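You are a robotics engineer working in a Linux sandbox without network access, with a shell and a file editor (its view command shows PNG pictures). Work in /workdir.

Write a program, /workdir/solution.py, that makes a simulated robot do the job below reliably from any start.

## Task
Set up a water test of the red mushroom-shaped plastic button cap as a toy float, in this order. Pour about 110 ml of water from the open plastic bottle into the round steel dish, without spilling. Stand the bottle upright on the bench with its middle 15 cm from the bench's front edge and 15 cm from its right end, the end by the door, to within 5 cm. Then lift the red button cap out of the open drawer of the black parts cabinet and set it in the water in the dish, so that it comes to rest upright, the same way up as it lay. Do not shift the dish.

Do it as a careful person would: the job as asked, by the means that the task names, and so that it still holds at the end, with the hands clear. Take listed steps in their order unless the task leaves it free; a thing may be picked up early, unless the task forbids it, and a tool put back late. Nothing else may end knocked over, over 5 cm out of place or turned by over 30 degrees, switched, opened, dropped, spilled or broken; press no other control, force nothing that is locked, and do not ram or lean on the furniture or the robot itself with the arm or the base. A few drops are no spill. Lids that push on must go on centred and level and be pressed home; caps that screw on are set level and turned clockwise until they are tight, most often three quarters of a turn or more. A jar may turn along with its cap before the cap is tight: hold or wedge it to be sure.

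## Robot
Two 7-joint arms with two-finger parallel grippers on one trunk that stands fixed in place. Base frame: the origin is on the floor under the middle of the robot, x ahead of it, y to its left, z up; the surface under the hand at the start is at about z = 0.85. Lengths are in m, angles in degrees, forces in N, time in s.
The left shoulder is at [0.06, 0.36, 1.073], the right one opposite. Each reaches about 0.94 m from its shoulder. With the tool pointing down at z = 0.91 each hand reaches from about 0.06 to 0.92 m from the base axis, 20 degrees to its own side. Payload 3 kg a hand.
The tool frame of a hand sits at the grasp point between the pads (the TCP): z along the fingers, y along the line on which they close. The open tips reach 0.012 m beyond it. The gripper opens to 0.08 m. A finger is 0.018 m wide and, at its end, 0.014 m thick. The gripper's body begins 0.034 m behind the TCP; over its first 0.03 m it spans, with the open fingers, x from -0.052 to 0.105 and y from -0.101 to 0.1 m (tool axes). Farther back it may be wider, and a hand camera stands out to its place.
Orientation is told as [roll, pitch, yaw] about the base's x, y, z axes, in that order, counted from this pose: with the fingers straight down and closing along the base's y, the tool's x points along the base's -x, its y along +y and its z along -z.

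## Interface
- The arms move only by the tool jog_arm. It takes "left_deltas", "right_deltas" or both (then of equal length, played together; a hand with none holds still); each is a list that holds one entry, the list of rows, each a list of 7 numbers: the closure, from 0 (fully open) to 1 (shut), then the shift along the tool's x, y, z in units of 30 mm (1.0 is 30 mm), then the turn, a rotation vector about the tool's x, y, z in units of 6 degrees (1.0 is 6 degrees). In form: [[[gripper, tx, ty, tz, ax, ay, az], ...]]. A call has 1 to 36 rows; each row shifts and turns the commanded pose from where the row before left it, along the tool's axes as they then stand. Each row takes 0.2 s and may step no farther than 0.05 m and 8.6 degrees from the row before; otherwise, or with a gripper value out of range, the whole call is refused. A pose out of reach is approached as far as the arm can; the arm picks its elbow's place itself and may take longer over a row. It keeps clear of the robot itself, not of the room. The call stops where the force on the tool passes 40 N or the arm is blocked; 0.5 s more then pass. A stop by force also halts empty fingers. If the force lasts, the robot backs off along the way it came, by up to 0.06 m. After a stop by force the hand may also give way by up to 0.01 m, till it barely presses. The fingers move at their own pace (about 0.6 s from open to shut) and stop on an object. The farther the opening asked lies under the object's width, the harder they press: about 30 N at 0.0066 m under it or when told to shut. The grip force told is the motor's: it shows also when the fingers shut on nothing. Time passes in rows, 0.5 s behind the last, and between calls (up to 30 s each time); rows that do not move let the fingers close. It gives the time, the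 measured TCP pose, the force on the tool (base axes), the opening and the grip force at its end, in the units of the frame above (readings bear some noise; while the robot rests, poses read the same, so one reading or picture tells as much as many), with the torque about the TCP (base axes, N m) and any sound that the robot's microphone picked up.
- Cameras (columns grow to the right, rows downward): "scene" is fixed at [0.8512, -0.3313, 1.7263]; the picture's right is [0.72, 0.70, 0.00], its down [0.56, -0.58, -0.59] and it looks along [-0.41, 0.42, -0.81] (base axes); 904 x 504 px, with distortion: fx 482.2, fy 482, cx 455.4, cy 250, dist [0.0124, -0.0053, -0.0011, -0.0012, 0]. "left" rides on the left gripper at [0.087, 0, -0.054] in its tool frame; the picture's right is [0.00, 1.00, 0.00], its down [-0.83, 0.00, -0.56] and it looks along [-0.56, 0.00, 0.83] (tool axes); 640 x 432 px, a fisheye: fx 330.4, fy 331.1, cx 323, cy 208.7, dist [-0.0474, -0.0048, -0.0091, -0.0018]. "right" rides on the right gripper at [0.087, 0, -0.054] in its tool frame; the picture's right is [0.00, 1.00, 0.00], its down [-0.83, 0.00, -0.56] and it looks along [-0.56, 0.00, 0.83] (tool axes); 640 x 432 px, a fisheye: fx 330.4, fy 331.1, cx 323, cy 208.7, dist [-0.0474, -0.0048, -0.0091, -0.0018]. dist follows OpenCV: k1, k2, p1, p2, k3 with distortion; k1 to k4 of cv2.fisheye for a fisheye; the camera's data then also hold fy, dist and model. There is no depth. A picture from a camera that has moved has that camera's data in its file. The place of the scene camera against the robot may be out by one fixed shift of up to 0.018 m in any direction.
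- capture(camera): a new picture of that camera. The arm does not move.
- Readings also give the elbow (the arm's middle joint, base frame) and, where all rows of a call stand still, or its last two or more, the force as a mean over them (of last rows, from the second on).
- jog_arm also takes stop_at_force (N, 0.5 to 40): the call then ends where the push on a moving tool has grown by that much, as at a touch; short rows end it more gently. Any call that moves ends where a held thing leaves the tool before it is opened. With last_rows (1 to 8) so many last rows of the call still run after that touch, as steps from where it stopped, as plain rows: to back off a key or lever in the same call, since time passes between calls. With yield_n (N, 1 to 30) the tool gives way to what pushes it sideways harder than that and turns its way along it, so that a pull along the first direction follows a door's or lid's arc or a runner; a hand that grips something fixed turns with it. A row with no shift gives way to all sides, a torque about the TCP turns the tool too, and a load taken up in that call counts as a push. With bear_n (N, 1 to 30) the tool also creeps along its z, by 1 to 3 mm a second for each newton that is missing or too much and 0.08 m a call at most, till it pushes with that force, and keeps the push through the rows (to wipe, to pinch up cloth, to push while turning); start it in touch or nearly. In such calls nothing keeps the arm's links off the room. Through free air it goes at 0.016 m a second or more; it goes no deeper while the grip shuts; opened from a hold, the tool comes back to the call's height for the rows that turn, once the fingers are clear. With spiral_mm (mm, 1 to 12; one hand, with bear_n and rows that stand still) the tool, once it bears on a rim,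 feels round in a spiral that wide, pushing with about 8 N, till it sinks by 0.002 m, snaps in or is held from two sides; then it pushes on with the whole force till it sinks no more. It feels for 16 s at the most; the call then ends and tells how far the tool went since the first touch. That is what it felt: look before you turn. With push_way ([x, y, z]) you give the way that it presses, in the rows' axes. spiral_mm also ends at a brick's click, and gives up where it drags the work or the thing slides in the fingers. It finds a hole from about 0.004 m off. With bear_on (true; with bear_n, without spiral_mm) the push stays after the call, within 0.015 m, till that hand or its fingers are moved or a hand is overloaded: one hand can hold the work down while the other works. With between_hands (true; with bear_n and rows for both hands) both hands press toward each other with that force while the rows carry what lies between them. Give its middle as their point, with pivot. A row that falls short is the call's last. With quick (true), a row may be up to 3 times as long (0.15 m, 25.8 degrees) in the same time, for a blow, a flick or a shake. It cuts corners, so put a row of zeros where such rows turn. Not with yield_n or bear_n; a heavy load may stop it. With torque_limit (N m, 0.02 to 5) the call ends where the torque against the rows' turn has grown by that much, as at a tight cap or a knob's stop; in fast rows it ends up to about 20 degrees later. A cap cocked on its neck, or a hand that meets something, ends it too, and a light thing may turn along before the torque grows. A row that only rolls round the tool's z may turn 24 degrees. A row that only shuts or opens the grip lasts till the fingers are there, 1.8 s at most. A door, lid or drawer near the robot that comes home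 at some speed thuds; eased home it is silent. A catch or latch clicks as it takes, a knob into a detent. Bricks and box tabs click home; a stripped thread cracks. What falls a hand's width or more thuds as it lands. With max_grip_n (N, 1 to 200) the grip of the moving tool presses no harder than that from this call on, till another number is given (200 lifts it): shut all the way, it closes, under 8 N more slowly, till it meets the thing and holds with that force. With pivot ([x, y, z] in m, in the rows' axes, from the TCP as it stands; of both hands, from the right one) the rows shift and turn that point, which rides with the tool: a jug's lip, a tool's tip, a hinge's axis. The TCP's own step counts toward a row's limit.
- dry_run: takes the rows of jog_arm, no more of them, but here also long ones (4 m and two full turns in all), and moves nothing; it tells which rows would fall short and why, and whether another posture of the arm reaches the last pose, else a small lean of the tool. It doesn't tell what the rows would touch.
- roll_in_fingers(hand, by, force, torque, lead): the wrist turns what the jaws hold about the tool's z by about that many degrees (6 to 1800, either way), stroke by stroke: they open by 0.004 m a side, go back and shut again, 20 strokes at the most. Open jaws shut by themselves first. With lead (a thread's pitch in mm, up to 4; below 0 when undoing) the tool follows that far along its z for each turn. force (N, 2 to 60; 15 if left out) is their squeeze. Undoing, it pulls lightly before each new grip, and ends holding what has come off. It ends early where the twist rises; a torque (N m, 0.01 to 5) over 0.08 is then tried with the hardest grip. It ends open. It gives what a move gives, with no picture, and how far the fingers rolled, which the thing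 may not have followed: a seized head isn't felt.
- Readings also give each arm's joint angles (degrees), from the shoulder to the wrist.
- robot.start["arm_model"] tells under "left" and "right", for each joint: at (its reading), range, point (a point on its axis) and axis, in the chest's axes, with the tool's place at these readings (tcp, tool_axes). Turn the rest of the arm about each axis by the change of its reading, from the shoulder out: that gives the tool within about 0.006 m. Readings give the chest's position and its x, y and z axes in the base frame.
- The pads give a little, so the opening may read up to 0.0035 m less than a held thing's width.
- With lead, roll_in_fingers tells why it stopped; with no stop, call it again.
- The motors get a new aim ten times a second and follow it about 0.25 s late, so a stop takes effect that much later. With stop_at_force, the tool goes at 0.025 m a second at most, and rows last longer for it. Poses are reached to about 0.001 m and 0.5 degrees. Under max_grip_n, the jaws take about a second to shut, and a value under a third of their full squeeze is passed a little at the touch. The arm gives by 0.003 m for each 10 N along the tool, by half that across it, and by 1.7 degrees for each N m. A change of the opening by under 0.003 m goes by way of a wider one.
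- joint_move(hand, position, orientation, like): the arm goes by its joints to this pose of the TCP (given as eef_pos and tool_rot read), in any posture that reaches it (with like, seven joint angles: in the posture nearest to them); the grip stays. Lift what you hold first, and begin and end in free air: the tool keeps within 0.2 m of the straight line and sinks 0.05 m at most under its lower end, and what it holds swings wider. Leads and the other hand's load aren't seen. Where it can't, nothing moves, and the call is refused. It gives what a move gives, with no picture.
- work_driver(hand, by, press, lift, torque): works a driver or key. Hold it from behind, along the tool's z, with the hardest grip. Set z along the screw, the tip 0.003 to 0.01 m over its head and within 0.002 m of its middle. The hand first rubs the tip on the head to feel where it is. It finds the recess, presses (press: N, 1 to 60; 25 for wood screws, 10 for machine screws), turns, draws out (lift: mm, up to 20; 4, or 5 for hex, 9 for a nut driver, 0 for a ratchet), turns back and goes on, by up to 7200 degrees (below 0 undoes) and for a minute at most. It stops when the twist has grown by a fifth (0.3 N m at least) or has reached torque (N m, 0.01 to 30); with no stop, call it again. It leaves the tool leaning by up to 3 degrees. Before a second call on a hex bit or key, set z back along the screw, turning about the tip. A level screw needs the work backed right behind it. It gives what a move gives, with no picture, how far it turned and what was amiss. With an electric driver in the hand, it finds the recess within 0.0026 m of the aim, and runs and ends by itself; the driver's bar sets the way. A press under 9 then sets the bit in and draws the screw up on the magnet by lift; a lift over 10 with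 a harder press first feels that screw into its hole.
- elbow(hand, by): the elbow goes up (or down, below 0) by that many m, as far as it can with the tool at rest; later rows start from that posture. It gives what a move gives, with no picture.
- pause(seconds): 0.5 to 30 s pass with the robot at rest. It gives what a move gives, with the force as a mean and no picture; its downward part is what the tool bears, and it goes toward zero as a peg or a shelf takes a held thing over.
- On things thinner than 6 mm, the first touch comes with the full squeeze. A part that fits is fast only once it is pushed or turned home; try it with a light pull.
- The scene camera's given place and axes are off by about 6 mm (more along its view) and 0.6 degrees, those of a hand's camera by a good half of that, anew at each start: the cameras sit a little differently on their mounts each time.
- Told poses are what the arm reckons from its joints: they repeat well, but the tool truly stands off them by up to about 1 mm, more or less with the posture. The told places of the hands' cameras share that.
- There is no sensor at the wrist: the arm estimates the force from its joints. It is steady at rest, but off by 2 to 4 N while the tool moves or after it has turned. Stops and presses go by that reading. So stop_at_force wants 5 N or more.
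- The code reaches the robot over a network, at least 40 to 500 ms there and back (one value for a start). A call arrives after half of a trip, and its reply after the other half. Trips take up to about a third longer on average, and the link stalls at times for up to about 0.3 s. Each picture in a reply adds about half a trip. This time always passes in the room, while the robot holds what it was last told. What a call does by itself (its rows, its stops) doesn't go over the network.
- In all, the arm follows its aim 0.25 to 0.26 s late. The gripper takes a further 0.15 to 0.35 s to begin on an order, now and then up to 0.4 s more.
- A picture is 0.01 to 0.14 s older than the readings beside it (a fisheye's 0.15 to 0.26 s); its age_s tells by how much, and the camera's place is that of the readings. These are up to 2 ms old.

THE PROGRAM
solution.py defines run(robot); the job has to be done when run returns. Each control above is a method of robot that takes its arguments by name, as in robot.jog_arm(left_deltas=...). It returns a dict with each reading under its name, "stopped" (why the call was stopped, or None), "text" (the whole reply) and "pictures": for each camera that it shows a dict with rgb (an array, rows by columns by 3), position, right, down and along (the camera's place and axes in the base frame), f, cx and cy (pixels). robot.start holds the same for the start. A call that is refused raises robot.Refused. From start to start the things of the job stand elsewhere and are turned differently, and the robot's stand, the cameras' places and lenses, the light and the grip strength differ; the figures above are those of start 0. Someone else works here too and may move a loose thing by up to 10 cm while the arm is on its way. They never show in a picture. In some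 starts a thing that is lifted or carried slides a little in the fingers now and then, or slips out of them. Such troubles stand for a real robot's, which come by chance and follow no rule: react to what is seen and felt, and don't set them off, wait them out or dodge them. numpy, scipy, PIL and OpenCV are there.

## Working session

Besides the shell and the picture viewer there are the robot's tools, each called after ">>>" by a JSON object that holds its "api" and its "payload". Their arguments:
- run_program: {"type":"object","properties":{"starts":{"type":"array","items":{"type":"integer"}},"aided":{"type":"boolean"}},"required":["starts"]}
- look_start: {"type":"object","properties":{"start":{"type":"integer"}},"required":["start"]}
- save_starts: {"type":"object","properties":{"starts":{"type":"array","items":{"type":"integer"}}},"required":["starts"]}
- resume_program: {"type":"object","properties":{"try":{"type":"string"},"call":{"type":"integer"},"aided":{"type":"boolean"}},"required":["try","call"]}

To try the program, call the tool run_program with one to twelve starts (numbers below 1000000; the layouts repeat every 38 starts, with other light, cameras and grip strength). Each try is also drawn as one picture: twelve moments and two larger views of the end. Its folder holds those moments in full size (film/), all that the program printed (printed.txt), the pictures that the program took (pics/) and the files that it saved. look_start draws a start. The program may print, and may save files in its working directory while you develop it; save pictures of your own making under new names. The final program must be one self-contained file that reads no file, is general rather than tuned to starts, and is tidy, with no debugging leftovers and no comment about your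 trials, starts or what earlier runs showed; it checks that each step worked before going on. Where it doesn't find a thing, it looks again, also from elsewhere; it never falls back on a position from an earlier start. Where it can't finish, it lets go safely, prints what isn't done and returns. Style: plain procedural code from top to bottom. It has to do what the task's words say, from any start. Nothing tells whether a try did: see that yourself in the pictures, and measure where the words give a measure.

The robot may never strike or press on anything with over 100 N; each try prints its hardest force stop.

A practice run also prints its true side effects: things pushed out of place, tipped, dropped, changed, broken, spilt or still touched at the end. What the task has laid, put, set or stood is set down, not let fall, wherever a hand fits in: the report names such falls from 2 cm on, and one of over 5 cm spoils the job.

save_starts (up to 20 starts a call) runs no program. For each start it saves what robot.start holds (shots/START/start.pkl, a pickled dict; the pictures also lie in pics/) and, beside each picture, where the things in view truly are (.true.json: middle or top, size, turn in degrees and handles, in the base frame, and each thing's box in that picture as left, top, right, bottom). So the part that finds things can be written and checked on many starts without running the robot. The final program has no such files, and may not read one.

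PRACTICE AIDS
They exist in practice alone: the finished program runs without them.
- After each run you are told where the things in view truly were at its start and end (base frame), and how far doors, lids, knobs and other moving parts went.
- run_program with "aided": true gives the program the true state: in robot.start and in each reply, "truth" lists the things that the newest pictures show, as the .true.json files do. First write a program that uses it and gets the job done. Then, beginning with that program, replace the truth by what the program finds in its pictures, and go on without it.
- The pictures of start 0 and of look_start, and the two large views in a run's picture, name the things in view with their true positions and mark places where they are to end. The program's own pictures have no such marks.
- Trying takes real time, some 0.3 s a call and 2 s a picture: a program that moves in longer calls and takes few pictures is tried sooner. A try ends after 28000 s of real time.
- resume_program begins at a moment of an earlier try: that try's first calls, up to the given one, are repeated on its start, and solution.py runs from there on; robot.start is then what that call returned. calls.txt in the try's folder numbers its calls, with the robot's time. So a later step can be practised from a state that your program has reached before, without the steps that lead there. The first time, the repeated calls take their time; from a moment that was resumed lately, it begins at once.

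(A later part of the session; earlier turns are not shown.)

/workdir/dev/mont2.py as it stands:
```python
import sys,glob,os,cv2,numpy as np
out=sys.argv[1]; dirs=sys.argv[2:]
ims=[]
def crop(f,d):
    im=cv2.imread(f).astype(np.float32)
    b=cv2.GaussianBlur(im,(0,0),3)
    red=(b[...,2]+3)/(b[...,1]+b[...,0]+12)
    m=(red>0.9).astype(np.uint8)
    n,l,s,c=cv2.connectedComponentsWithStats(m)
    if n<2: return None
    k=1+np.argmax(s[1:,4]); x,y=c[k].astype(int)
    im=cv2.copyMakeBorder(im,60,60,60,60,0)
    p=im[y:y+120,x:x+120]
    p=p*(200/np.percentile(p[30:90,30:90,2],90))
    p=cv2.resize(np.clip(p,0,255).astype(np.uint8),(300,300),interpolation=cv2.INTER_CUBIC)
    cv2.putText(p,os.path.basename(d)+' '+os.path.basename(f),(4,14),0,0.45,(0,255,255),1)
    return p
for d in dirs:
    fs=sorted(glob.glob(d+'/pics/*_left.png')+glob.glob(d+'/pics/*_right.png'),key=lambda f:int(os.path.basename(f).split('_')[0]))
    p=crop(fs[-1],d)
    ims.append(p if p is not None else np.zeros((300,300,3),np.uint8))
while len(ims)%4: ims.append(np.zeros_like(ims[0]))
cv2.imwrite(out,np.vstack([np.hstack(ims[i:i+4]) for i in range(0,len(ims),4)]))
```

View /workdir/m034b.png

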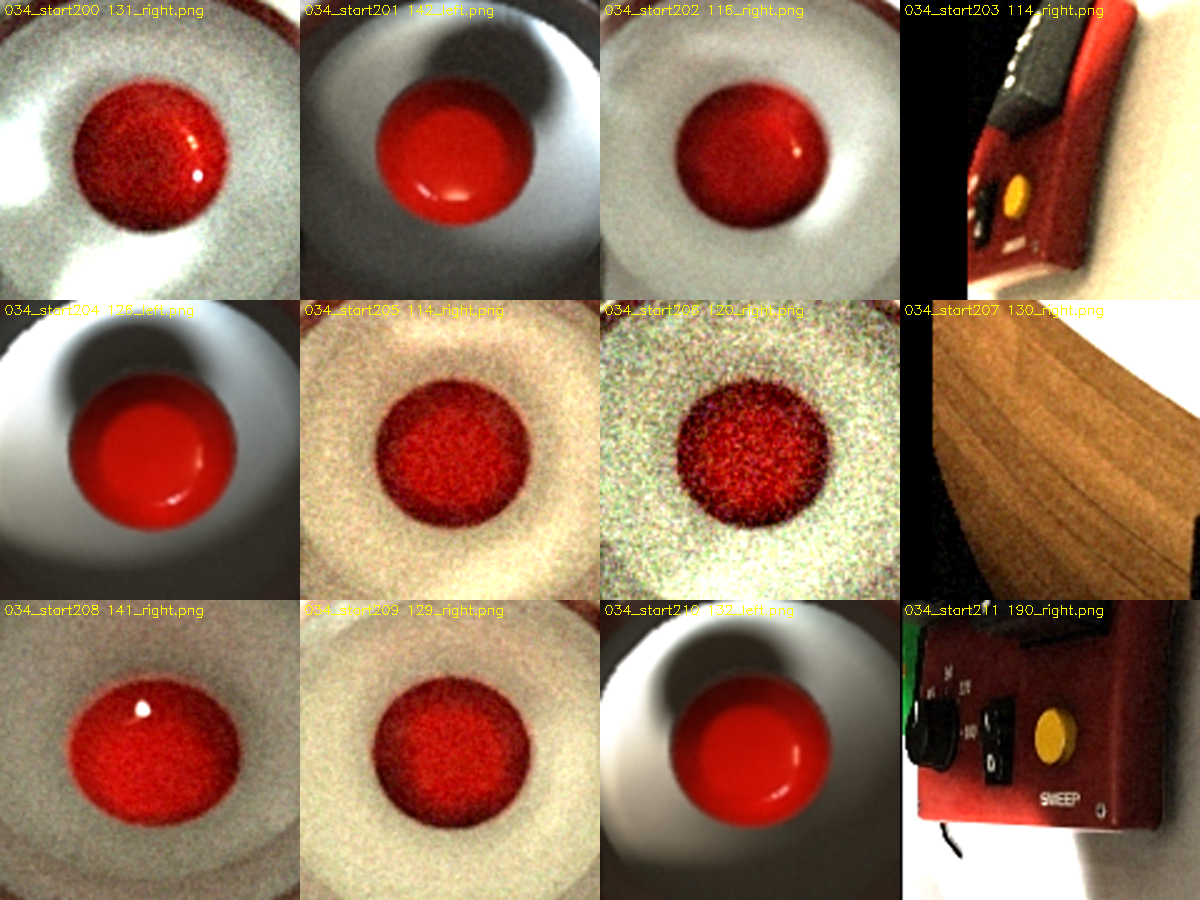

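View /workdir/runs/034_start208/film.png

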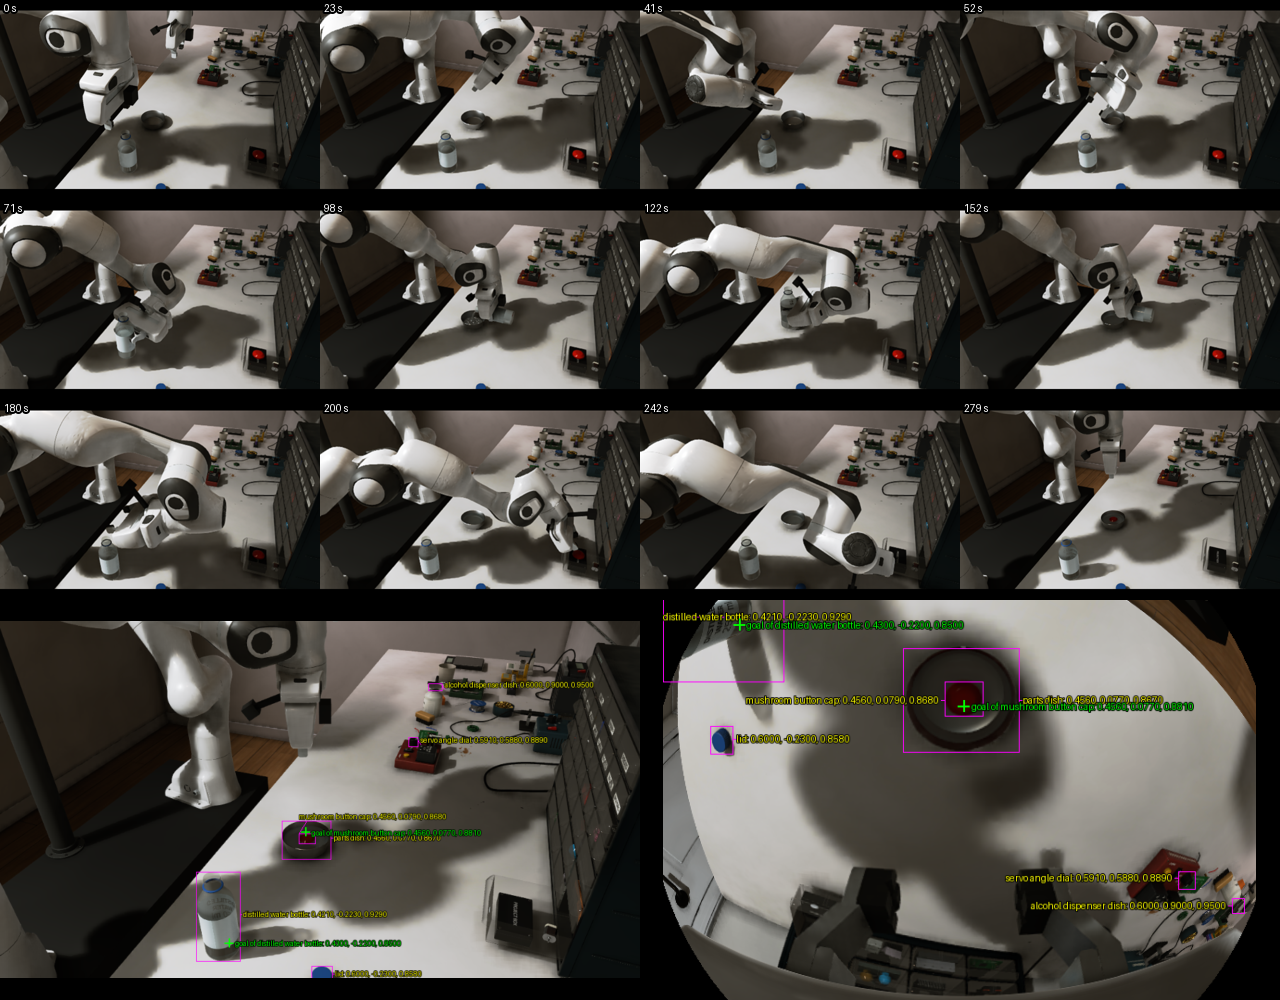

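```bash
cd /workdir && sed -i 's/m=(red>0.9).astype(np.uint8)/m=(red>0.9).astype(np.uint8); m[:,:230]=0; m[:,420:]=0; m[340:]=0/' dev/mont2.py && python3 dev/mont2.py m034c.png runs/034_start203 runs/034_start207 runs/034_start211
```

```text
(no output)
```

View /workdir/m034c.png

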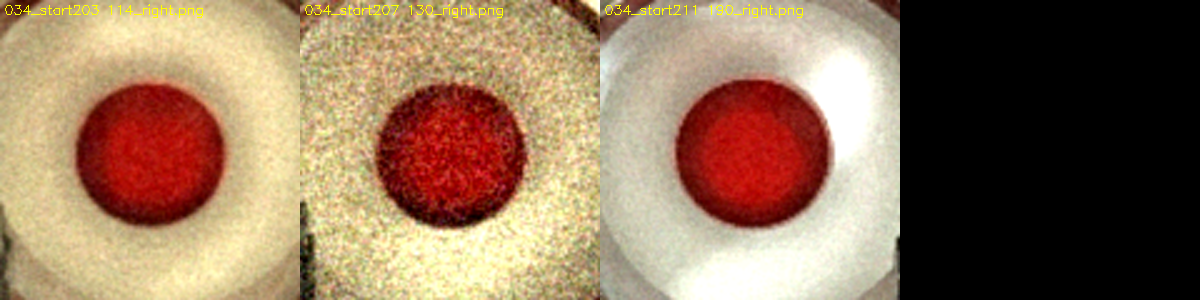

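>>> {"api": "run_program", "payload": {"starts": [212,213,214,215,216,217,218,219,220,221,222,223]}}

```text
start 212: the program ran to its end; ended at 316 s after 131 calls; force stops 0; side effects: none; picture: runs/035_start212/film.png
truly, at the start (base frame, m): distilled water bottle middle [0.407, -0.062, 0.929], turned -30.0 degrees; parts dish middle [0.401, 0.173, 0.867], turned -17.0 degrees; bench front strip top [0.36, 0.6, 0.85], turned -90.0 degrees; mushroom button cap middle [0.827, -0.029, 0.907], turned -90.0 degrees; lid middle [0.55, -0.23, 0.858], turned -90.0 degrees; sweep button middle [0.537, 0.508, 0.883], slid to -0.0 (shut 0.0, open 0.003); battery pack middle [0.591, 0.512, 0.896], turned -90.0 degrees; servo tester switch middle [0.537, 0.544, 0.882], turned to -12.0 degrees (shut -12.0, open 12.0); servo horn middle [0.599, 0.578, 0.921], turned to -0.0 degrees (shut -92.0, open 92.0); servo tester middle [0.565, 0.55, 0.884], turned -90.0 degrees; long relay middle [0.929, 0.299, 1.113], turned -82.0 degrees; servo angle dial middle [0.541, 0.588, 0.889], turned to -0.0 degrees (shut -90.0, open 90.0); relay middle [0.93, 0.359, 1.153], turned -90.0 degrees; project box middle [0.827, -0.029, 0.886], turned -90.0 degrees; fifth-lowest-row far-right drawer middle [0.965, -0.059, 1.112], slid to 0.004 (shut 0.0, open 0.118); motors drawer middle [0.969, -0.059, 1.157], slid to 0.0 (shut 0.0, open 0.118)
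truly, at the end (base frame, m): distilled water bottle middle [0.371, -0.226, 0.929], turned -115.0 degrees; parts dish middle [0.401, 0.173, 0.867], turned -17.0 degrees; bench front strip top [0.36, 0.6, 0.85], turned -90.0 degrees; mushroom button cap middle [0.412, 0.178, 0.868], turned -126.0 degrees; alcohol dispenser dish middle [0.55, 0.9, 0.95], slid to -0.0 (shut 0.0, open 0.007); servo angle dial middle [0.541, 0.588, 0.889], turned to -0.0 degrees (shut -90.0, open 90.0); jumper wire middle [0.506, 0.628, 0.852], turned 50.0 degrees; sweep button middle [0.537, 0.508, 0.883], slid to -0.0 (shut 0.0, open 0.003); jumper wire middle [0.528, 0.752, 0.852], turned -55.0 degrees; servo tester switch middle [0.537, 0.544, 0.882], turned to -12.0 degrees (shut -12.0, open 12.0); servo horn middle [0.599, 0.578, 0.921], turned to -0.0 degrees (shut -92.0, open 92.0); flux brush middle [0.538, 0.825, 0.866], turned -32.0 degrees; practice board middle [0.57, 0.69, 0.858], turned -86.0 degrees; battery pack middle [0.591, 0.512, 0.896], turned -90.0 degrees; alcohol dispenser middle [0.55, 0.9, 0.894], turned -90.0 degrees; jumper wire middle [0.569, 0.779, 0.852], turned -15.0 degrees
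truly, parts that move: sweep button slides from 0 (shut) to 3 (open) mm: -0 at the start, -0 to -0 on the way, -0 at the end; servo tester switch turns from -12 (shut) to 12 (open) degrees: -12 at the start, -12 to -12 on the way, -12 at the end; servo horn turns from -92 (shut) to 92 (open) degrees: -0 at the start, -0 to -0 on the way, -0 at the end; servo angle dial turns from -90 (shut) to 90 (open) degrees: -0 at the start, -0 to -0 on the way, -0 at the end; fifth-lowest-row far-right drawer slides from 0 (shut) to 118 (open) mm: 4 at the start, 4 to 4 on the way, 4 at the end; motors drawer slides from 0 (shut) to 118 (open) mm: 0 at the start, 0 to 0 on the way, 0 at the end; wire drawer slides from 0 (shut) to 118 (open) mm: 0 at the start, 0 to 0 on the way, 0 at the end; caps drawer slides from 0 (shut) to 118 (open) mm: 0 at the start, 0 to 0 on the way, 0 at the end
Setback: the bottle slid in the fingers and needs a new grip.
Poured 112 ml.
Setback: the cap slipped out of the fingers.
Done.

start 213: the program ran to its end; ended at 275 s after 105 calls; force stops 0; side effects: none; picture: runs/035_start213/film.png
truly, at the start (base frame, m): distilled water bottle middle [0.633, -0.046, 0.929], turned -163.0 degrees; parts dish middle [0.381, 0.251, 0.867], turned -128.0 degrees; bench front strip top [0.41, 0.65, 0.85], turned -90.0 degrees; mushroom button cap middle [0.877, 0.021, 0.907], turned -90.0 degrees; lid middle [0.6, -0.18, 0.858], turned -90.0 degrees; sweep button middle [0.587, 0.558, 0.883], slid to -0.0 (shut 0.0, open 0.003); battery pack middle [0.641, 0.562, 0.896], turned -90.0 degrees; servo tester switch middle [0.587, 0.594, 0.882], turned to -12.0 degrees (shut -12.0, open 12.0); servo horn middle [0.649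, 0.628, 0.921], turned to -0.0 degrees (shut -92.0, open 92.0); servo tester middle [0.615, 0.6, 0.884], turned -90.0 degrees; servo angle dial middle [0.591, 0.638, 0.889], turned to -0.0 degrees (shut -90.0, open 90.0)
truly, at the end (base frame, m): distilled water bottle middle [0.427, -0.179, 0.929], turned -133.0 degrees; parts dish middle [0.384, 0.252, 0.867], turned -129.0 degrees; bench front strip top [0.41, 0.65, 0.85], turned -90.0 degrees; mushroom button cap middle [0.388, 0.257, 0.867], turned -10.0 degrees; sweep button middle [0.587, 0.558, 0.883], slid to -0.0 (shut 0.0, open 0.003); battery pack middle [0.641, 0.562, 0.896], turned -90.0 degrees; servo tester switch middle [0.587, 0.594, 0.882], turned to -12.0 degrees (shut -12.0, open 12.0)
truly, parts that move: sweep button slides from 0 (shut) to 3 (open) mm: -0 at the start, -0 to -0 on the way, -0 at the end; servo tester switch turns from -12 (shut) to 12 (open) degrees: -12 at the start, -12 to -12 on the way, -12 at the end; servo horn turns from -92 (shut) to 92 (open) degrees: -0 at the start, -0 to -0 on the way, -0 at the end; servo angle dial turns from -90 (shut) to 90 (open) degrees: -0 at the start, -0 to -0 on the way, -0 at the end; caps drawer slides from 0 (shut) to 118 (open) mm: 0 at the start, 0 to 0 on the way, 0 at the end; servos drawer slides from 0 (shut) to 118 (open) mm: 0 at the start, 0 to 0 on the way, 0 at the end; wire drawer slides from 0 (shut) to 118 (open) mm: 0 at the start, 0 to 0 on the way, 0 at the end; batteries drawer slides from 0 (shut) to 118 (open) mm: 0 at the start, 0 to 0 on the way, 0 at the end
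Poured 109 ml.
Done.

start 214: the program ran to its end; ended at 330 s after 129 calls; force stops 0; side effects: none; picture: runs/035_start214/film.png
truly, at the start (base frame, m): distilled water bottle middle [0.769, -0.106, 0.929], turned -104.0 degrees; parts dish middle [0.429, 0.109, 0.867], turned 22.0 degrees; bench front strip top [0.41, 0.6, 0.85], turned -90.0 degrees; mushroom button cap middle [0.877, -0.029, 0.907], turned -90.0 degrees; lid middle [0.6, -0.23, 0.858], turned -90.0 degrees; wire drawer middle [1.018, 0.209, 1.2], slid to 0.0 (shut 0.0, open 0.118); caps drawer middle [1.019, 0.18, 1.157], slid to 0.0 (shut 0.0, open 0.118); gears drawer middle [1.019, 0.239, 1.157], slid to 0.0 (shut 0.0, open 0.118); servos drawer middle [1.019, 0.12, 1.157], slid to 0.0 (shut 0.0, open 0.118); batteries drawer middle [1.018, 0.09, 1.2], slid to 0.0 (shut 0.0, open 0.118); fifth-lowest-row fourth-from-left drawer middle [1.019, 0.18, 1.112], slid to 0.0 (shut 0.0, open 0.118); terminals drawer middle [1.019, 0.299, 1.157], slid to 0.0 (shut 0.0, open 0.118); fifth-lowest-row third-from-left drawer middle [1.019, 0.239, 1.112], slid to 0.0 (shut 0.0, open 0.118); boards drawer middle [1.018, 0.329, 1.2], slid to 0.0 (shut 0.0, open 0.118); fifth-lowest-row fifth-from-left drawer middle [1.019, 0.12, 1.112], slid to 0.0 (shut 0.0, open 0.118); fifth-lowest-row second-from-left drawer middle [1.019, 0.299, 1.112], slid to 0.0 (shut 0.0, open 0.118)
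truly, at the end (base frame, m): distilled water bottle middle [0.431, -0.221, 0.929], turned -145.0 degrees; parts dish middle [0.429, 0.109, 0.867], turned 22.0 degrees; bench front strip top [0.41, 0.6, 0.85], turned -90.0 degrees; mushroom button cap middle [0.438, 0.107, 0.867], turned -88.0 degrees; jumper wire middle [0.557, 0.628, 0.852], turned 50.0 degrees; alcohol dispenser dish middle [0.6, 0.9, 0.95], slid to -0.0 (shut 0.0, open 0.007); servo angle dial middle [0.591, 0.588, 0.889], turned to -0.0 degrees (shut -90.0, open 90.0); lid middle [0.6, -0.23, 0.858], turned -90.0 degrees; jumper wire middle [0.579, 0.751, 0.852], turned -55.0 degrees
truly, parts that move: wire drawer slides from 0 (shut) to 118 (open) mm: 0 at the start, 0 to 0 on the way, 0 at the end; caps drawer slides from 0 (shut) to 118 (open) mm: 0 at the start, 0 to 0 on the way, 0 at the end; gears drawer slides from 0 (shut) to 118 (open) mm: 0 at the start, 0 to 0 on the way, 0 at the end; servos drawer slides from 0 (shut) to 118 (open) mm: 0 at the start, 0 to 0 on the way, 0 at the end; batteries drawer slides from 0 (shut) to 118 (open) mm: 0 at the start, 0 to 0 on the way, 0 at the end; fifth-lowest-row fourth-from-left drawer slides from 0 (shut) to 118 (open) mm: 0 at the start, 0 to 0 on the way, 0 at the end; terminals drawer slides from 0 (shut) to 118 (open) mm: 0 at the start, 0 to 0 on the way, 0 at the end; fifth-lowest-row third-from-left drawer slides from 0 (shut) to 118 (open) mm: 0 at the start, 0 to 0 on the way, 0 at the end
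Poured 112 ml.
Done.

start 215: the program ran to its end; ended at 280 s after 103 calls; force stops 0; side effects: none; picture: runs/035_start215/film.png
truly, at the start (base frame, m): distilled water bottle middle [0.673, 0.116, 0.929], turned 87.0 degrees; parts dish middle [0.339, 0.148, 0.867], turned -63.0 degrees; bench front strip top [0.41, 0.7, 0.85], turned -90.0 degrees; mushroom button cap middle [0.877, 0.071, 0.907], turned -90.0 degrees; lid middle [0.6, -0.13, 0.858], turned -90.0 degrees; battery pack middle [0.641, 0.612, 0.896], turned -90.0 degrees; sweep button middle [0.587, 0.608, 0.883], slid to -0.0 (shut 0.0, open 0.003); tied wire coil middle [1.0, 0.329, 1.197], turned -90.0 degrees; servo tester switch middle [0.587, 0.644, 0.882], turned to -12.0 degrees (shut -12.0, open 12.0); servo horn middle [0.649, 0.678, 0.921], turned to -0.0 degrees (shut -92.0, open 92.0); gears drawer middle [1.019, 0.339, 1.157], slid to 0.0 (shut 0.0, open 0.118); fifth-lowest-row third-from-left drawer middle [1.019, 0.339, 1.112], slid to 0.0 (shut 0.0, open 0.118); wire drawer middle [1.018, 0.309, 1.2], slid to 0.0 (shut 0.0, open 0.118); caps drawer middle [1.019, 0.28, 1.157], slid to 0.0 (shut 0.0, open 0.118); terminals drawer middle [1.019, 0.399, 1.157], slid to 0.0 (shut 0.0, open 0.118); servo tester middle [0.615, 0.65, 0.884], turned -90.0 degrees
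truly, at the end (base frame, m): distilled water bottle middle [0.429, -0.124, 0.929], turned 75.0 degrees; parts dish middle [0.339, 0.148, 0.867], turned -63.0 degrees; bench front strip top [0.41, 0.7, 0.85], turned -90.0 degrees; mushroom button cap middle [0.343, 0.154, 0.867], turned -31.0 degrees
truly, parts that move: sweep button slides from 0 (shut) to 3 (open) mm: -0 at the start, -0 to -0 on the way, -0 at the end; servo tester switch turns from -12 (shut) to 12 (open) degrees: -12 at the start, -12 to -12 on the way, -12 at the end; servo horn turns from -92 (shut) to 92 (open) degrees: -0 at the start, -0 to -0 on the way, -0 at the end; gears drawer slides from 0 (shut) to 118 (open) mm: 0 at the start, 0 to 0 on the way, 0 at the end; fifth-lowest-row third-from-left drawer slides from 0 (shut) to 118 (open) mm: 0 at the start, 0 to 0 on the way, 0 at the end; wire drawer slides from 0 (shut) to 118 (open) mm: 0 at the start, 0 to 0 on the way, 0 at the end; caps drawer slides from 0 (shut) to 118 (open) mm: 0 at the start, 0 to 0 on the way, 0 at the end; terminals drawer slides from 0 (shut) to 118 (open) mm: 0 at the start, 0 to 0 on the way, 0 at the end
Poured 109 ml.
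Done.

start 216: the program ran to its end; ended at 372 s after 136 calls; force stops 0; side effects: none; picture: runs/035_start216/film.png
truly, at the start (base frame, m): distilled water bottle middle [0.732, 0.006, 0.929], turned -126.0 degrees; parts dish middle [0.52, -0.029, 0.867], turned 44.0 degrees; bench front strip top [0.41, 0.65, 0.85], turned -90.0 degrees; mushroom button cap middle [0.877, 0.021, 0.907], turned -90.0 degrees; lid middle [0.6, -0.18, 0.858], turned -90.0 degrees; battery pack middle [0.641, 0.562, 0.896], turned -90.0 degrees; sweep button middle [0.587, 0.558, 0.883], slid to -0.0 (shut 0.0, open 0.003); gears drawer middle [1.019, 0.289, 1.157], slid to 0.0 (shut 0.0, open 0.118); wire drawer middle [1.018, 0.26, 1.2], slid to 0.0 (shut 0.0, open 0.118); caps drawer middle [1.019, 0.23, 1.157], slid to 0.0 (shut 0.0, open 0.118); fifth-lowest-row third-from-left drawer middle [1.019, 0.289, 1.112], slid to 0.0 (shut 0.0, open 0.118); fifth-lowest-row fourth-from-left drawer middle [1.019, 0.23, 1.112], slid to 0.0 (shut 0.0, open 0.118); terminals drawer middle [1.019, 0.349, 1.157], slid to 0.0 (shut 0.0, open 0.118); servos drawer middle [1.019, 0.17, 1.157], slid to 0.0 (shut 0.0, open 0.118); fifth-lowest-row second-from-left drawer middle [1.019, 0.349, 1.112], slid to 0.0 (shut 0.0, open 0.118); fourth-lowest-row third-from-left drawer middle [1.019, 0.289, 1.067], slid to 0.0 (shut 0.0, open 0.118)
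truly, at the end (base frame, m): distilled water bottle middle [0.43, -0.173, 0.929], turned -125.0 degrees; parts dish middle [0.52, -0.029, 0.867], turned 44.0 degrees; bench front strip top [0.41, 0.65, 0.85], turned -90.0 degrees; mushroom button cap middle [0.528, -0.029, 0.868], turned -73.0 degrees; lid middle [0.6, -0.18, 0.858], turned -90.0 degrees; project box middle [0.877, 0.021, 0.886], turned -90.0 degrees; bottom-row far-right drawer middle [0.903, 0.021, 0.889], slid to 0.1149 (shut 0.0, open 0.118)
truly, parts that move: sweep button slides from 0 (shut) to 3 (open) mm: -0 at the start, -0 to -0 on the way, -0 at the end; gears drawer slides from 0 (shut) to 118 (open) mm: 0 at the start, 0 to 0 on the way, 0 at the end; wire drawer slides from 0 (shut) to 118 (open) mm: 0 at the start, 0 to 0 on the way, 0 at the end; caps drawer slides from 0 (shut) to 118 (open) mm: 0 at the start, 0 to 0 on the way, 0 at the end; fifth-lowest-row third-from-left drawer slides from 0 (shut) to 118 (open) mm: 0 at the start, 0 to 0 on the way, 0 at the end; fifth-lowest-row fourth-from-left drawer slides from 0 (shut) to 118 (open) mm: 0 at the start, 0 to 0 on the way, 0 at the end; terminals drawer slides from 0 (shut) to 118 (open) mm: 0 at the start, 0 to 0 on the way, 0 at the end; servos drawer slides from 0 (shut) to 118 (open) mm: 0 at the start, 0 to 0 on the way, 0 at the end
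Setback: the bottle slipped out of the fingers.
Poured 114 ml.
Done.

start 217: the program ran to its end; ended at 232 s after 93 calls; force stops 0; side effects: none; picture: runs/035_start217/film.png
truly, at the start (base frame, m): distilled water bottle middle [0.668, -0.114, 0.929], turned -128.0 degrees; parts dish middle [0.474, 0.259, 0.867], turned -54.0 degrees; bench front strip top [0.41, 0.6, 0.85], turned -90.0 degrees; mushroom button cap middle [0.877, -0.029, 0.907], turned -90.0 degrees; lid middle [0.6, -0.23, 0.858], turned -90.0 degrees; project box middle [0.877, -0.029, 0.886], turned -90.0 degrees; bottom-row far-right drawer middle [0.903, -0.029, 0.889], slid to 0.115 (shut 0.0, open 0.118); fifth-lowest-row far-right drawer middle [1.015, -0.059, 1.112], slid to 0.004 (shut 0.0, open 0.118); motors drawer middle [1.019, -0.059, 1.157], slid to 0.0 (shut 0.0, open 0.118); fourth-lowest-row far-right drawer middle [1.019, -0.059, 1.067], slid to 0.0 (shut 0.0, open 0.118); small motor middle [0.934, -0.043, 0.881], turned -10.0 degrees; proto drawer middle [1.018, -0.029, 1.2], slid to 0.0 (shut 0.0, open 0.118); narrow perfboard middle [0.98, -0.015, 0.962], turned -90.0 degrees; fifth-lowest-row seventh-from-left drawer middle [1.019, 0.001, 1.112], slid to 0.0 (shut 0.0, open 0.118); nuts drawer middle [1.019, 0.001, 1.157], slid to 0.0 (shut 0.0, open 0.118); third-lowest-row far-right drawer middle [1.018, -0.029, 1.011], slid to 0.0 (shut 0.0, open 0.118)
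truly, at the end (base frame, m): distilled water bottle middle [0.424, -0.22, 0.929], turned -95.0 degrees; parts dish middle [0.474, 0.259, 0.867], turned -54.0 degrees; bench front strip top [0.41, 0.6, 0.85], turned -90.0 degrees; mushroom button cap middle [0.481, 0.26, 0.868], turned -90.0 degrees; sweep button middle [0.587, 0.508, 0.883], slid to -0.0 (shut 0.0, open 0.003); battery pack middle [0.641, 0.512, 0.896], turned -90.0 degrees; servo tester switch middle [0.587, 0.544, 0.882], turned to -12.0 degrees (shut -12.0, open 12.0); servo tester middle [0.615, 0.55, 0.884], turned -90.0 degrees; servo horn middle [0.649, 0.578, 0.921], turned to -0.0 degrees (shut -92.0, open 92.0); servo angle dial middle [0.591, 0.588, 0.889], turned to -0.0 degrees (shut -90.0, open 90.0); jumper wire middle [0.557, 0.628, 0.852], turned 50.0 degrees; alcohol dispenser dish middle [0.6, 0.9, 0.95], slid to -0.0 (shut 0.0, open 0.007); jumper wire middle [0.579, 0.751, 0.852], turned -55.0 degrees
truly, parts that move: bottom-row far-right drawer slides from 0 (shut) to 118 (open) mm: 115 at the start, 114.2 to 115 on the way, 114.4 at the end; fifth-lowest-row far-right drawer slides from 0 (shut) to 118 (open) mm: 4 at the start, 4 to 4 on the way, 4 at the end; motors drawer slides from 0 (shut) to 118 (open) mm: 0 at the start, 0 to 0 on the way, 0 at the end; fourth-lowest-row far-right drawer slides from 0 (shut) to 118 (open) mm: 0 at the start, 0 to 0 on the way, 0 at the end; proto drawer slides from 0 (shut) to 118 (open) mm: 0 at the start, 0 to 0 on the way, 0 at the end; fifth-lowest-row seventh-from-left drawer slides from 0 (shut) to 118 (open) mm: 0 at the start, 0 to 0 on the way, 0 at the end; nuts drawer slides from 0 (shut) to 118 (open) mm: 0 at the start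, 0 to 0 on the way, 0 at the end; third-lowest-row far-right drawer slides from 0 (shut) to 118 (open) mm: 0 at the start, 0 to 0 on the way, 0 at the end
Poured 112 ml.
Done.

start 218: the program ran to its end; ended at 414 s after 170 calls; force stops 0; side effects: none; picture: runs/035_start218/film.png
truly, at the start (base frame, m): distilled water bottle middle [0.681, -0.265, 0.929], turned 157.0 degrees; parts dish middle [0.503, 0.172, 0.867], turned 105.0 degrees; bench front strip top [0.41, 0.6, 0.85], turned -90.0 degrees; mushroom button cap middle [0.877, -0.029, 0.907], turned -90.0 degrees; lid middle [0.6, -0.23, 0.858], turned -90.0 degrees; battery pack middle [0.641, 0.512, 0.896], turned -90.0 degrees; sweep button middle [0.587, 0.508, 0.883], slid to -0.0 (shut 0.0, open 0.003); fifth-lowest-row third-from-left drawer middle [1.019, 0.239, 1.112], slid to 0.0 (shut 0.0, open 0.118); fifth-lowest-row fourth-from-left drawer middle [1.019, 0.18, 1.112], slid to 0.0 (shut 0.0, open 0.118); fifth-lowest-row second-from-left drawer middle [1.019, 0.299, 1.112], slid to 0.0 (shut 0.0, open 0.118); fourth-lowest-row third-from-left drawer middle [1.019, 0.239, 1.067], slid to 0.0 (shut 0.0, open 0.118); relays drawer middle [1.019, 0.359, 1.157], slid to 0.0 (shut 0.0, open 0.118); batteries drawer middle [1.018, 0.09, 1.2], slid to 0.0 (shut 0.0, open 0.118); fifth-lowest-row fifth-from-left drawer middle [1.019, 0.12, 1.112], slid to 0.0 (shut 0.0, open 0.118); fourth-lowest-row fourth-from-left drawer middle [1.019, 0.18, 1.067], slid to 0.0 (shut 0.0, open 0.118); fourth-lowest-row second-from-left drawer middle [1.019, 0.299, 1.067], slid to 0.0 (shut 0.0, open 0.118)
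truly, at the end (base frame, m): distilled water bottle middle [0.425, -0.229, 0.929], turned -155.0 degrees; parts dish middle [0.503, 0.172, 0.867], turned 105.0 degrees; bench front strip top [0.41, 0.6, 0.85], turned -90.0 degrees; mushroom button cap middle [0.503, 0.169, 0.867], turned 35.0 degrees; sweep button middle [0.587, 0.508, 0.883], slid to -0.0 (shut 0.0, open 0.003); battery pack middle [0.641, 0.512, 0.896], turned -90.0 degrees; jumper wire middle [0.556, 0.628, 0.852], turned 50.0 degrees; servo tester switch middle [0.587, 0.544, 0.882], turned to -12.0 degrees (shut -12.0, open 12.0); alcohol dispenser dish middle [0.6, 0.9, 0.95], slid to -0.0 (shut 0.0, open 0.007); servo angle dial middle [0.591, 0.588, 0.889], turned to -0.0 degrees (shut -90.0, open 90.0)
truly, parts that move: sweep button slides from 0 (shut) to 3 (open) mm: -0 at the start, -0 to -0 on the way, -0 at the end; fifth-lowest-row third-from-left drawer slides from 0 (shut) to 118 (open) mm: 0 at the start, 0 to 0 on the way, 0 at the end; fifth-lowest-row fourth-from-left drawer slides from 0 (shut) to 118 (open) mm: 0 at the start, 0 to 0 on the way, 0 at the end; fifth-lowest-row second-from-left drawer slides from 0 (shut) to 118 (open) mm: 0 at the start, 0 to 0 on the way, 0 at the end; fourth-lowest-row third-from-left drawer slides from 0 (shut) to 118 (open) mm: 0 at the start, 0 to 0 on the way, 0 at the end; relays drawer slides from 0 (shut) to 118 (open) mm: 0 at the start, 0 to 0 on the way, 0 at the end; batteries drawer slides from 0 (shut) to 118 (open) mm: 0 at the start, 0 to 0 on the way, 0 at the end; fifth-lowest-row fifth-from-left drawer slides from 0 (shut) to 118 (open) mm: 0 at the start, 0 to 0 on the way, 0 at the end
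Poured 109 ml.
Setback: the cap slipped out of the fingers.
Setback: the cap slipped out of the fingers.
Setback: the cap lay upside down and had to be rolled over.
Done.

start 219: the program ran to its end; ended at 236 s after 91 calls; force stops 0; side effects: none; picture: runs/035_start219/film.png
truly, at the start (base frame, m): distilled water bottle middle [0.596, -0.006, 0.929], turned -105.0 degrees; parts dish middle [0.463, 0.019, 0.867], turned -113.0 degrees; bench front strip top [0.41, 0.6, 0.85], turned -90.0 degrees; mushroom button cap middle [0.877, -0.029, 0.907], turned -90.0 degrees; breadboard middle [0.97, 0.12, 1.068], turned -90.0 degrees; caps drawer middle [1.019, 0.18, 1.157], slid to 0.0 (shut 0.0, open 0.118); fifth-lowest-row fourth-from-left drawer middle [1.019, 0.18, 1.112], slid to 0.0 (shut 0.0, open 0.118); servos drawer middle [1.019, 0.12, 1.157], slid to 0.0 (shut 0.0, open 0.118); lid middle [0.6, -0.23, 0.858], turned -90.0 degrees; fifth-lowest-row fifth-from-left drawer middle [1.019, 0.12, 1.112], slid to 0.0 (shut 0.0, open 0.118); thick tied wire coil middle [0.971, -0.002, 1.069], turned -60.0 degrees; fifth-lowest-row third-from-left drawer middle [1.019, 0.239, 1.112], slid to 0.0 (shut 0.0, open 0.118); wide printed plate middle [0.983, 0.09, 1.0], turned -90.0 degrees; batteries drawer middle [1.018, 0.09, 1.2], slid to 0.0 (shut 0.0, open 0.118); short socket strip middle [0.988, 0.093, 1.005], turned -104.0 degrees; fourth-lowest-row fourth-from-left drawer middle [1.019, 0.18, 1.067], slid to 0.0 (shut 0.0, open 0.118)
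truly, at the end (base frame, m): distilled water bottle middle [0.424, -0.226, 0.929], turned -106.0 degrees; parts dish middle [0.463, 0.019, 0.867], turned -113.0 degrees; bench front strip top [0.41, 0.6, 0.85], turned -90.0 degrees; mushroom button cap middle [0.47, 0.019, 0.867], turned -90.0 degrees; lid middle [0.6, -0.23, 0.858], turned -90.0 degrees; jumper wire middle [0.557, 0.628, 0.852], turned 50.0 degrees; alcohol dispenser dish middle [0.6, 0.9, 0.95], slid to -0.0 (shut 0.0, open 0.007); servo angle dial middle [0.591, 0.588, 0.889], turned to -0.0 degrees (shut -90.0, open 90.0)
truly, parts that move: caps drawer slides from 0 (shut) to 118 (open) mm: 0 at the start, 0 to 0 on the way, 0 at the end; fifth-lowest-row fourth-from-left drawer slides from 0 (shut) to 118 (open) mm: 0 at the start, 0 to 0 on the way, 0 at the end; servos drawer slides from 0 (shut) to 118 (open) mm: 0 at the start, 0 to 0 on the way, 0 at the end; fifth-lowest-row fifth-from-left drawer slides from 0 (shut) to 118 (open) mm: 0 at the start, 0 to 0 on the way, 0 at the end; fifth-lowest-row third-from-left drawer slides from 0 (shut) to 118 (open) mm: 0 at the start, 0 to 0 on the way, 0 at the end; batteries drawer slides from 0 (shut) to 118 (open) mm: 0 at the start, 0 to 0 on the way, 0 at the end; fourth-lowest-row fourth-from-left drawer slides from 0 (shut) to 118 (open) mm: 0 at the start, 0 to 0 on the way, 0 at the end; sweep button slides from 0 (shut) to 3 (open) mm: -0 at the start, -0 to -0 on the way, -0 at the end
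Poured 108 ml.
Done.

start 220: the program ran to its end; ended at 273 s after 108 calls; force stops 0; side effects: none; picture: runs/035_start220/film.png
truly, at the start (base frame, m): distilled water bottle middle [0.437, -0.218, 0.929], turned 145.0 degrees; parts dish middle [0.565, 0.156, 0.867], turned -62.0 degrees; bench front strip top [0.46, 0.6, 0.85], turned -90.0 degrees; mushroom button cap middle [0.927, -0.029, 0.907], turned -90.0 degrees; lid middle [0.65, -0.23, 0.858], turned -90.0 degrees; sweep button middle [0.637, 0.508, 0.883], slid to -0.0 (shut 0.0, open 0.003); battery pack middle [0.691, 0.512, 0.896], turned -90.0 degrees; servo tester switch middle [0.637, 0.544, 0.882], turned to -12.0 degrees (shut -12.0, open 12.0); project box middle [0.927, -0.029, 0.886], turned -90.0 degrees
truly, at the end (base frame, m): distilled water bottle middle [0.478, -0.215, 0.929], turned -155.0 degrees; parts dish middle [0.565, 0.156, 0.867], turned -62.0 degrees; bench front strip top [0.46, 0.6, 0.85], turned -90.0 degrees; mushroom button cap middle [0.572, 0.155, 0.867], turned -108.0 degrees; sweep button middle [0.637, 0.508, 0.883], slid to -0.0 (shut 0.0, open 0.003); battery pack middle [0.691, 0.512, 0.896], turned -90.0 degrees; servo tester switch middle [0.637, 0.544, 0.882], turned to -12.0 degrees (shut -12.0, open 12.0)
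truly, parts that move: sweep button slides from 0 (shut) to 3 (open) mm: -0 at the start, -0 to -0 on the way, -0 at the end; servo tester switch turns from -12 (shut) to 12 (open) degrees: -12 at the start, -12 to -12 on the way, -12 at the end; bottom-row far-right drawer slides from 0 (shut) to 118 (open) mm: 115 at the start, 115 to 116.1 on the way, 116.1 at the end; servo angle dial turns from -90 (shut) to 90 (open) degrees: -0 at the start, -0 to -0 on the way, -0 at the end; servo horn turns from -92 (shut) to 92 (open) degrees: -0 at the start, -0 to -0 on the way, -0 at the end; fifth-lowest-row far-right drawer slides from 0 (shut) to 118 (open) mm: 4 at the start, 4 to 4 on the way, 4 at the end; fourth-lowest-row seventh-from-left drawer slides from 0 (shut) to 118 (open) mm: 0 at the start, 0 to 0 on the way, 0 at the end; fifth-lowest-row seventh-from-left drawer slides from 0 (shut) to 118 (open) mm: 0 at the start, 0 to 0 on the way, 0 at the end
Poured 106 ml.
Setback: the cap slipped out of the fingers.
Done.

start 221: the program ran to its end; ended at 288 s after 100 calls; force stops 0; side effects: none; picture: runs/035_start221/film.png
truly, at the start (base frame, m): distilled water bottle middle [0.645, -0.131, 0.929], turned 99.0 degrees; parts dish middle [0.32, 0.102, 0.867], turned -14.0 degrees; bench front strip top [0.36, 0.65, 0.85], turned -90.0 degrees; mushroom button cap middle [0.827, 0.021, 0.907], turned -90.0 degrees; lid middle [0.55, -0.18, 0.858], turned -90.0 degrees; battery pack middle [0.591, 0.562, 0.896], turned -90.0 degrees; sweep button middle [0.537, 0.558, 0.883], slid to -0.0 (shut 0.0, open 0.003); project box middle [0.827, 0.021, 0.886], turned -90.0 degrees; fifth-lowest-row fourth-from-left drawer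 middle [0.969, 0.23, 1.112], slid to 0.0 (shut 0.0, open 0.118); caps drawer middle [0.969, 0.23, 1.157], slid to 0.0 (shut 0.0, open 0.118); fifth-lowest-row fifth-from-left drawer middle [0.969, 0.17, 1.112], slid to 0.0 (shut 0.0, open 0.118); servos drawer middle [0.969, 0.17, 1.157], slid to 0.0 (shut 0.0, open 0.118); fourth-lowest-row fourth-from-left drawer middle [0.969, 0.23, 1.067], slid to 0.0 (shut 0.0, open 0.118); fifth-lowest-row third-from-left drawer middle [0.969, 0.289, 1.112], slid to 0.0 (shut 0.0, open 0.118); wire drawer middle [0.968, 0.26, 1.2], slid to 0.0 (shut 0.0, open 0.118); gears drawer middle [0.969, 0.289, 1.157], slid to 0.0 (shut 0.0, open 0.118)
truly, at the end (base frame, m): distilled water bottle middle [0.378, -0.176, 0.929], turned 139.0 degrees; parts dish middle [0.32, 0.102, 0.867], turned -14.0 degrees; bench front strip top [0.36, 0.65, 0.85], turned -90.0 degrees; mushroom button cap middle [0.323, 0.108, 0.867], turned -50.0 degrees; lid middle [0.55, -0.18, 0.858], turned -90.0 degrees
truly, parts that move: sweep button slides from 0 (shut) to 3 (open) mm: -0 at the start, -0 to -0 on the way, -0 at the end; fifth-lowest-row fourth-from-left drawer slides from 0 (shut) to 118 (open) mm: 0 at the start, 0 to 0 on the way, 0 at the end; caps drawer slides from 0 (shut) to 118 (open) mm: 0 at the start, 0 to 0 on the way, 0 at the end; fifth-lowest-row fifth-from-left drawer slides from 0 (shut) to 118 (open) mm: 0 at the start, 0 to 0 on the way, 0 at the end; servos drawer slides from 0 (shut) to 118 (open) mm: 0 at the start, 0 to 0 on the way, 0 at the end; fourth-lowest-row fourth-from-left drawer slides from 0 (shut) to 118 (open) mm: 0 at the start, 0 to 0 on the way, 0 at the end; fifth-lowest-row third-from-left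 drawer slides from 0 (shut) to 118 (open) mm: 0 at the start, 0 to 0 on the way, 0 at the end; wire drawer slides from 0 (shut) to 118 (open) mm: 0 at the start, 0 to 0 on the way, 0 at the end
Poured 107 ml.
Done.

start 222: the program ran to its end; ended at 341 s after 127 calls; force stops 0; side effects: none; picture: runs/035_start222/film.png
truly, at the start (base frame, m): distilled water bottle middle [0.489, -0.193, 0.929], turned -87.0 degrees; parts dish middle [0.359, 0.111, 0.867], turned -116.0 degrees; bench front strip top [0.41, 0.6, 0.85], turned -90.0 degrees; mushroom button cap middle [0.877, -0.029, 0.907], turned -90.0 degrees; lid middle [0.6, -0.23, 0.858], turned -90.0 degrees; fifth-lowest-row fourth-from-left drawer middle [1.019, 0.18, 1.112], slid to 0.0 (shut 0.0, open 0.118); fifth-lowest-row third-from-left drawer middle [1.019, 0.239, 1.112], slid to 0.0 (shut 0.0, open 0.118); fifth-lowest-row fifth-from-left drawer middle [1.019, 0.12, 1.112], slid to 0.0 (shut 0.0, open 0.118); battery pack middle [0.641, 0.512, 0.896], turned -90.0 degrees; fourth-lowest-row fourth-from-left drawer middle [1.019, 0.18, 1.067], slid to 0.0 (shut 0.0, open 0.118); batteries drawer middle [1.018, 0.09, 1.2], slid to 0.0 (shut 0.0, open 0.118); fourth-lowest-row third-from-left drawer middle [1.019, 0.239, 1.067], slid to 0.0 (shut 0.0, open 0.118); fifth-lowest-row second-from-left drawer middle [1.019, 0.299, 1.112], slid to 0.0 (shut 0.0, open 0.118); sweep button middle [0.587, 0.508, 0.883], slid to -0.0 (shut 0.0, open 0.003); boards drawer middle [1.018, 0.329, 1.2], slid to 0.0 (shut 0.0, open 0.118); wide printed plate middle [0.983, 0.09, 1.0], turned -90.0 degrees
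truly, at the end (base frame, m): distilled water bottle middle [0.435, -0.226, 0.929], turned 124.0 degrees; parts dish middle [0.359, 0.111, 0.867], turned -116.0 degrees; bench front strip top [0.41, 0.6, 0.85], turned -90.0 degrees; mushroom button cap middle [0.366, 0.114, 0.868], turned -90.0 degrees; jumper wire middle [0.557, 0.628, 0.852], turned 50.0 degrees; alcohol dispenser dish middle [0.6, 0.9, 0.95], slid to -0.0 (shut 0.0, open 0.007); servo angle dial middle [0.591, 0.588, 0.889], turned to -0.0 degrees (shut -90.0, open 90.0); jumper wire middle [0.579, 0.751, 0.852], turned -55.0 degrees
truly, parts that move: fifth-lowest-row fourth-from-left drawer slides from 0 (shut) to 118 (open) mm: 0 at the start, 0 to 0 on the way, 0 at the end; fifth-lowest-row third-from-left drawer slides from 0 (shut) to 118 (open) mm: 0 at the start, 0 to 0 on the way, 0 at the end; fifth-lowest-row fifth-from-left drawer slides from 0 (shut) to 118 (open) mm: 0 at the start, 0 to 0 on the way, 0 at the end; fourth-lowest-row fourth-from-left drawer slides from 0 (shut) to 118 (open) mm: 0 at the start, 0 to 0 on the way, 0 at the end; batteries drawer slides from 0 (shut) to 118 (open) mm: 0 at the start, 0 to 0 on the way, 0 at the end; fourth-lowest-row third-from-left drawer slides from 0 (shut) to 118 (open) mm: 0 at the start, 0 to 0 on the way, 0 at the end; fifth-lowest-row second-from-left drawer slides from 0 (shut) to 118 (open) mm: 0 at the start, 0 to 0 on the way, 0 at the end; sweep button slides from 0 (shut) to 3 (open) mm: -0 at the start, -0 to -0 on the way, -0 at the end
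Setback: the bottle slid in the fingers and needs a new grip.
Poured 111 ml.
Done.

start 223: the program ran to its end; ended at 294 s after 104 calls; force stops 0; side effects: none; picture: runs/035_start223/film.png
truly, at the start (base frame, m): distilled water bottle middle [0.359, -0.181, 0.929], turned -144.0 degrees; parts dish middle [0.473, -0.004, 0.867], turned 92.0 degrees; bench front strip top [0.41, 0.6, 0.85], turned -90.0 degrees; mushroom button cap middle [0.877, -0.029, 0.907], turned -90.0 degrees; lid middle [0.6, -0.23, 0.858], turned -90.0 degrees; batteries drawer middle [1.018, 0.09, 1.2], slid to 0.0 (shut 0.0, open 0.118); bolts drawer middle [1.019, 0.06, 1.157], slid to 0.0 (shut 0.0, open 0.118)
truly, at the end (base frame, m): distilled water bottle middle [0.429, -0.219, 0.929], turned -104.0 degrees; parts dish middle [0.473, -0.004, 0.867], turned 92.0 degrees; bench front strip top [0.41, 0.6, 0.85], turned -90.0 degrees; mushroom button cap middle [0.48, -0.005, 0.868], turned -100.0 degrees; lid middle [0.6, -0.23, 0.858], turned -90.0 degrees; jumper wire middle [0.557, 0.628, 0.852], turned 50.0 degrees; alcohol dispenser dish middle [0.6, 0.9, 0.95], slid to -0.0 (shut 0.0, open 0.007); servo angle dial middle [0.591, 0.588, 0.889], turned to -0.0 degrees (shut -90.0, open 90.0)
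truly, parts that move: batteries drawer slides from 0 (shut) to 118 (open) mm: 0 at the start, 0 to 0 on the way, 0 at the end; bolts drawer slides from 0 (shut) to 118 (open) mm: 0 at the start, 0 to 0 on the way, 0 at the end; sweep button slides from 0 (shut) to 3 (open) mm: -0 at the start, -0 to -0 on the way, -0 at the end; fifth-lowest-row third-from-left drawer slides from 0 (shut) to 118 (open) mm: 0 at the start, 0 to 0 on the way, 0 at the end; servos drawer slides from 0 (shut) to 118 (open) mm: 0 at the start, 0 to 0 on the way, 0 at the end; alcohol dispenser dish slides from 0 (shut) to 7 (open) mm: -0 at the start, -0 to -0 on the way, -0 at the end; servo angle dial turns from -90 (shut) to 90 (open) degrees: -0 at the start, -0 to -0 on the way, -0 at the end; bottom-row far-right drawer slides from 0 (shut) to 118 (open) mm: 115 at the start, 114.9 to 115.1 on the way, 115.1 at the end
Poured 113 ml.
Done.
```

```bash
cd /workdir && python3 dev/mont2.py m035.png runs/035_start2* && cut -c1-150 runs/035_start213/calls.txt | head -110
```

```text
1 1.9 s jog_arm
2 2.0 s capture
3 4.2 s jog_arm
4 4.4 s capture
5 7.0 s jog_arm
6 8.0 s joint_move
7 12.8 s jog_arm
8 14.1 s jog_arm
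9 14.2 s capture
10 16.4 s jog_arm
11 16.5 s capture
12 26.4 s jog_arm
13 26.6 s capture
14 30.4 s jog_arm
15 30.5 s capture
16 34.1 s jog_arm
17 34.2 s capture
18 39.5 s jog_arm
19 42.5 s joint_move
20 46.1 s jog_arm
21 46.2 s capture
22 49.4 s jog_arm
23 49.6 s capture
24 52.5 s jog_arm
25 52.6 s capture
26 54.3 s jog_arm
27 57.4 s jog_arm
28 59.6 s jog_arm
29 62.1 s jog_arm
30 63.1 s jog_arm
31 65.3 s pause
32 65.4 s capture
33 75.4 s jog_arm
34 79.3 s jog_arm
35 79.5 s capture
36 83.9 s jog_arm
37 84.0 s capture
38 87.7 s jog_arm
39 94.3 s jog_arm
40 102.2 s jog_arm
41 105.6 s jog_arm
42 110.9 s jog_arm
43 111.9 s jog_arm
44 114.1 s pause
45 114.2 s capture
46 117.3 s jog_arm
47 119.5 s pause
48 119.6 s capture
49 123.6 s jog_arm
50 127.7 s jog_arm
51 127.8 s capture
52 132.2 s jog_arm
53 132.3 s capture
54 136.4 s jog_arm
55 143.0 s jog_arm
56 150.9 s jog_arm
57 154.4 s jog_arm
58 159.7 s jog_arm
59 160.7 s jog_arm
60 162.8 s pause
61 163.0 s capture
62 165.6 s jog_arm
63 167.8 s pause
64 168.0 s capture
65 174.4 s jog_arm
66 174.6 s capture
67 176.6 s jog_arm
68 179.5 s jog_arm
69 181.2 s jog_arm
70 185.4 s jog_arm
71 185.6 s capture
72 190.3 s jog_arm
73 194.4 s joint_move
74 199.3 s jog_arm
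75 203.7 s jog_arm
76 203.8 s capture
77 210.4 s jog_arm
78 210.5 s capture
79 214.9 s jog_arm
80 215.0 s capture
81 219.5 s jog_arm
82 223.9 s joint_move
83 225.6 s jog_arm
84 228.9 s jog_arm
85 229.0 s capture
86 231.7 s jog_arm
87 232.8 s jog_arm
88 232.9 s capture
89 235.7 s jog_arm
90 235.8 s capture
91 237.6 s jog_arm
92 239.8 s jog_arm
93 240.8 s jog_arm
94 243.1 s jog_arm
95 245.1 s jog_arm
96 248.8 s jog_arm
97 256.7 s jog_arm
98 256.9 s capture
99 259.8 s jog_arm
100 262.0 s jog_arm
101 264.2 s jog_arm
102 268.7 s jog_arm
103 272.3 s pause
104 272.5 s capture
105 274.7 s jog_arm
```

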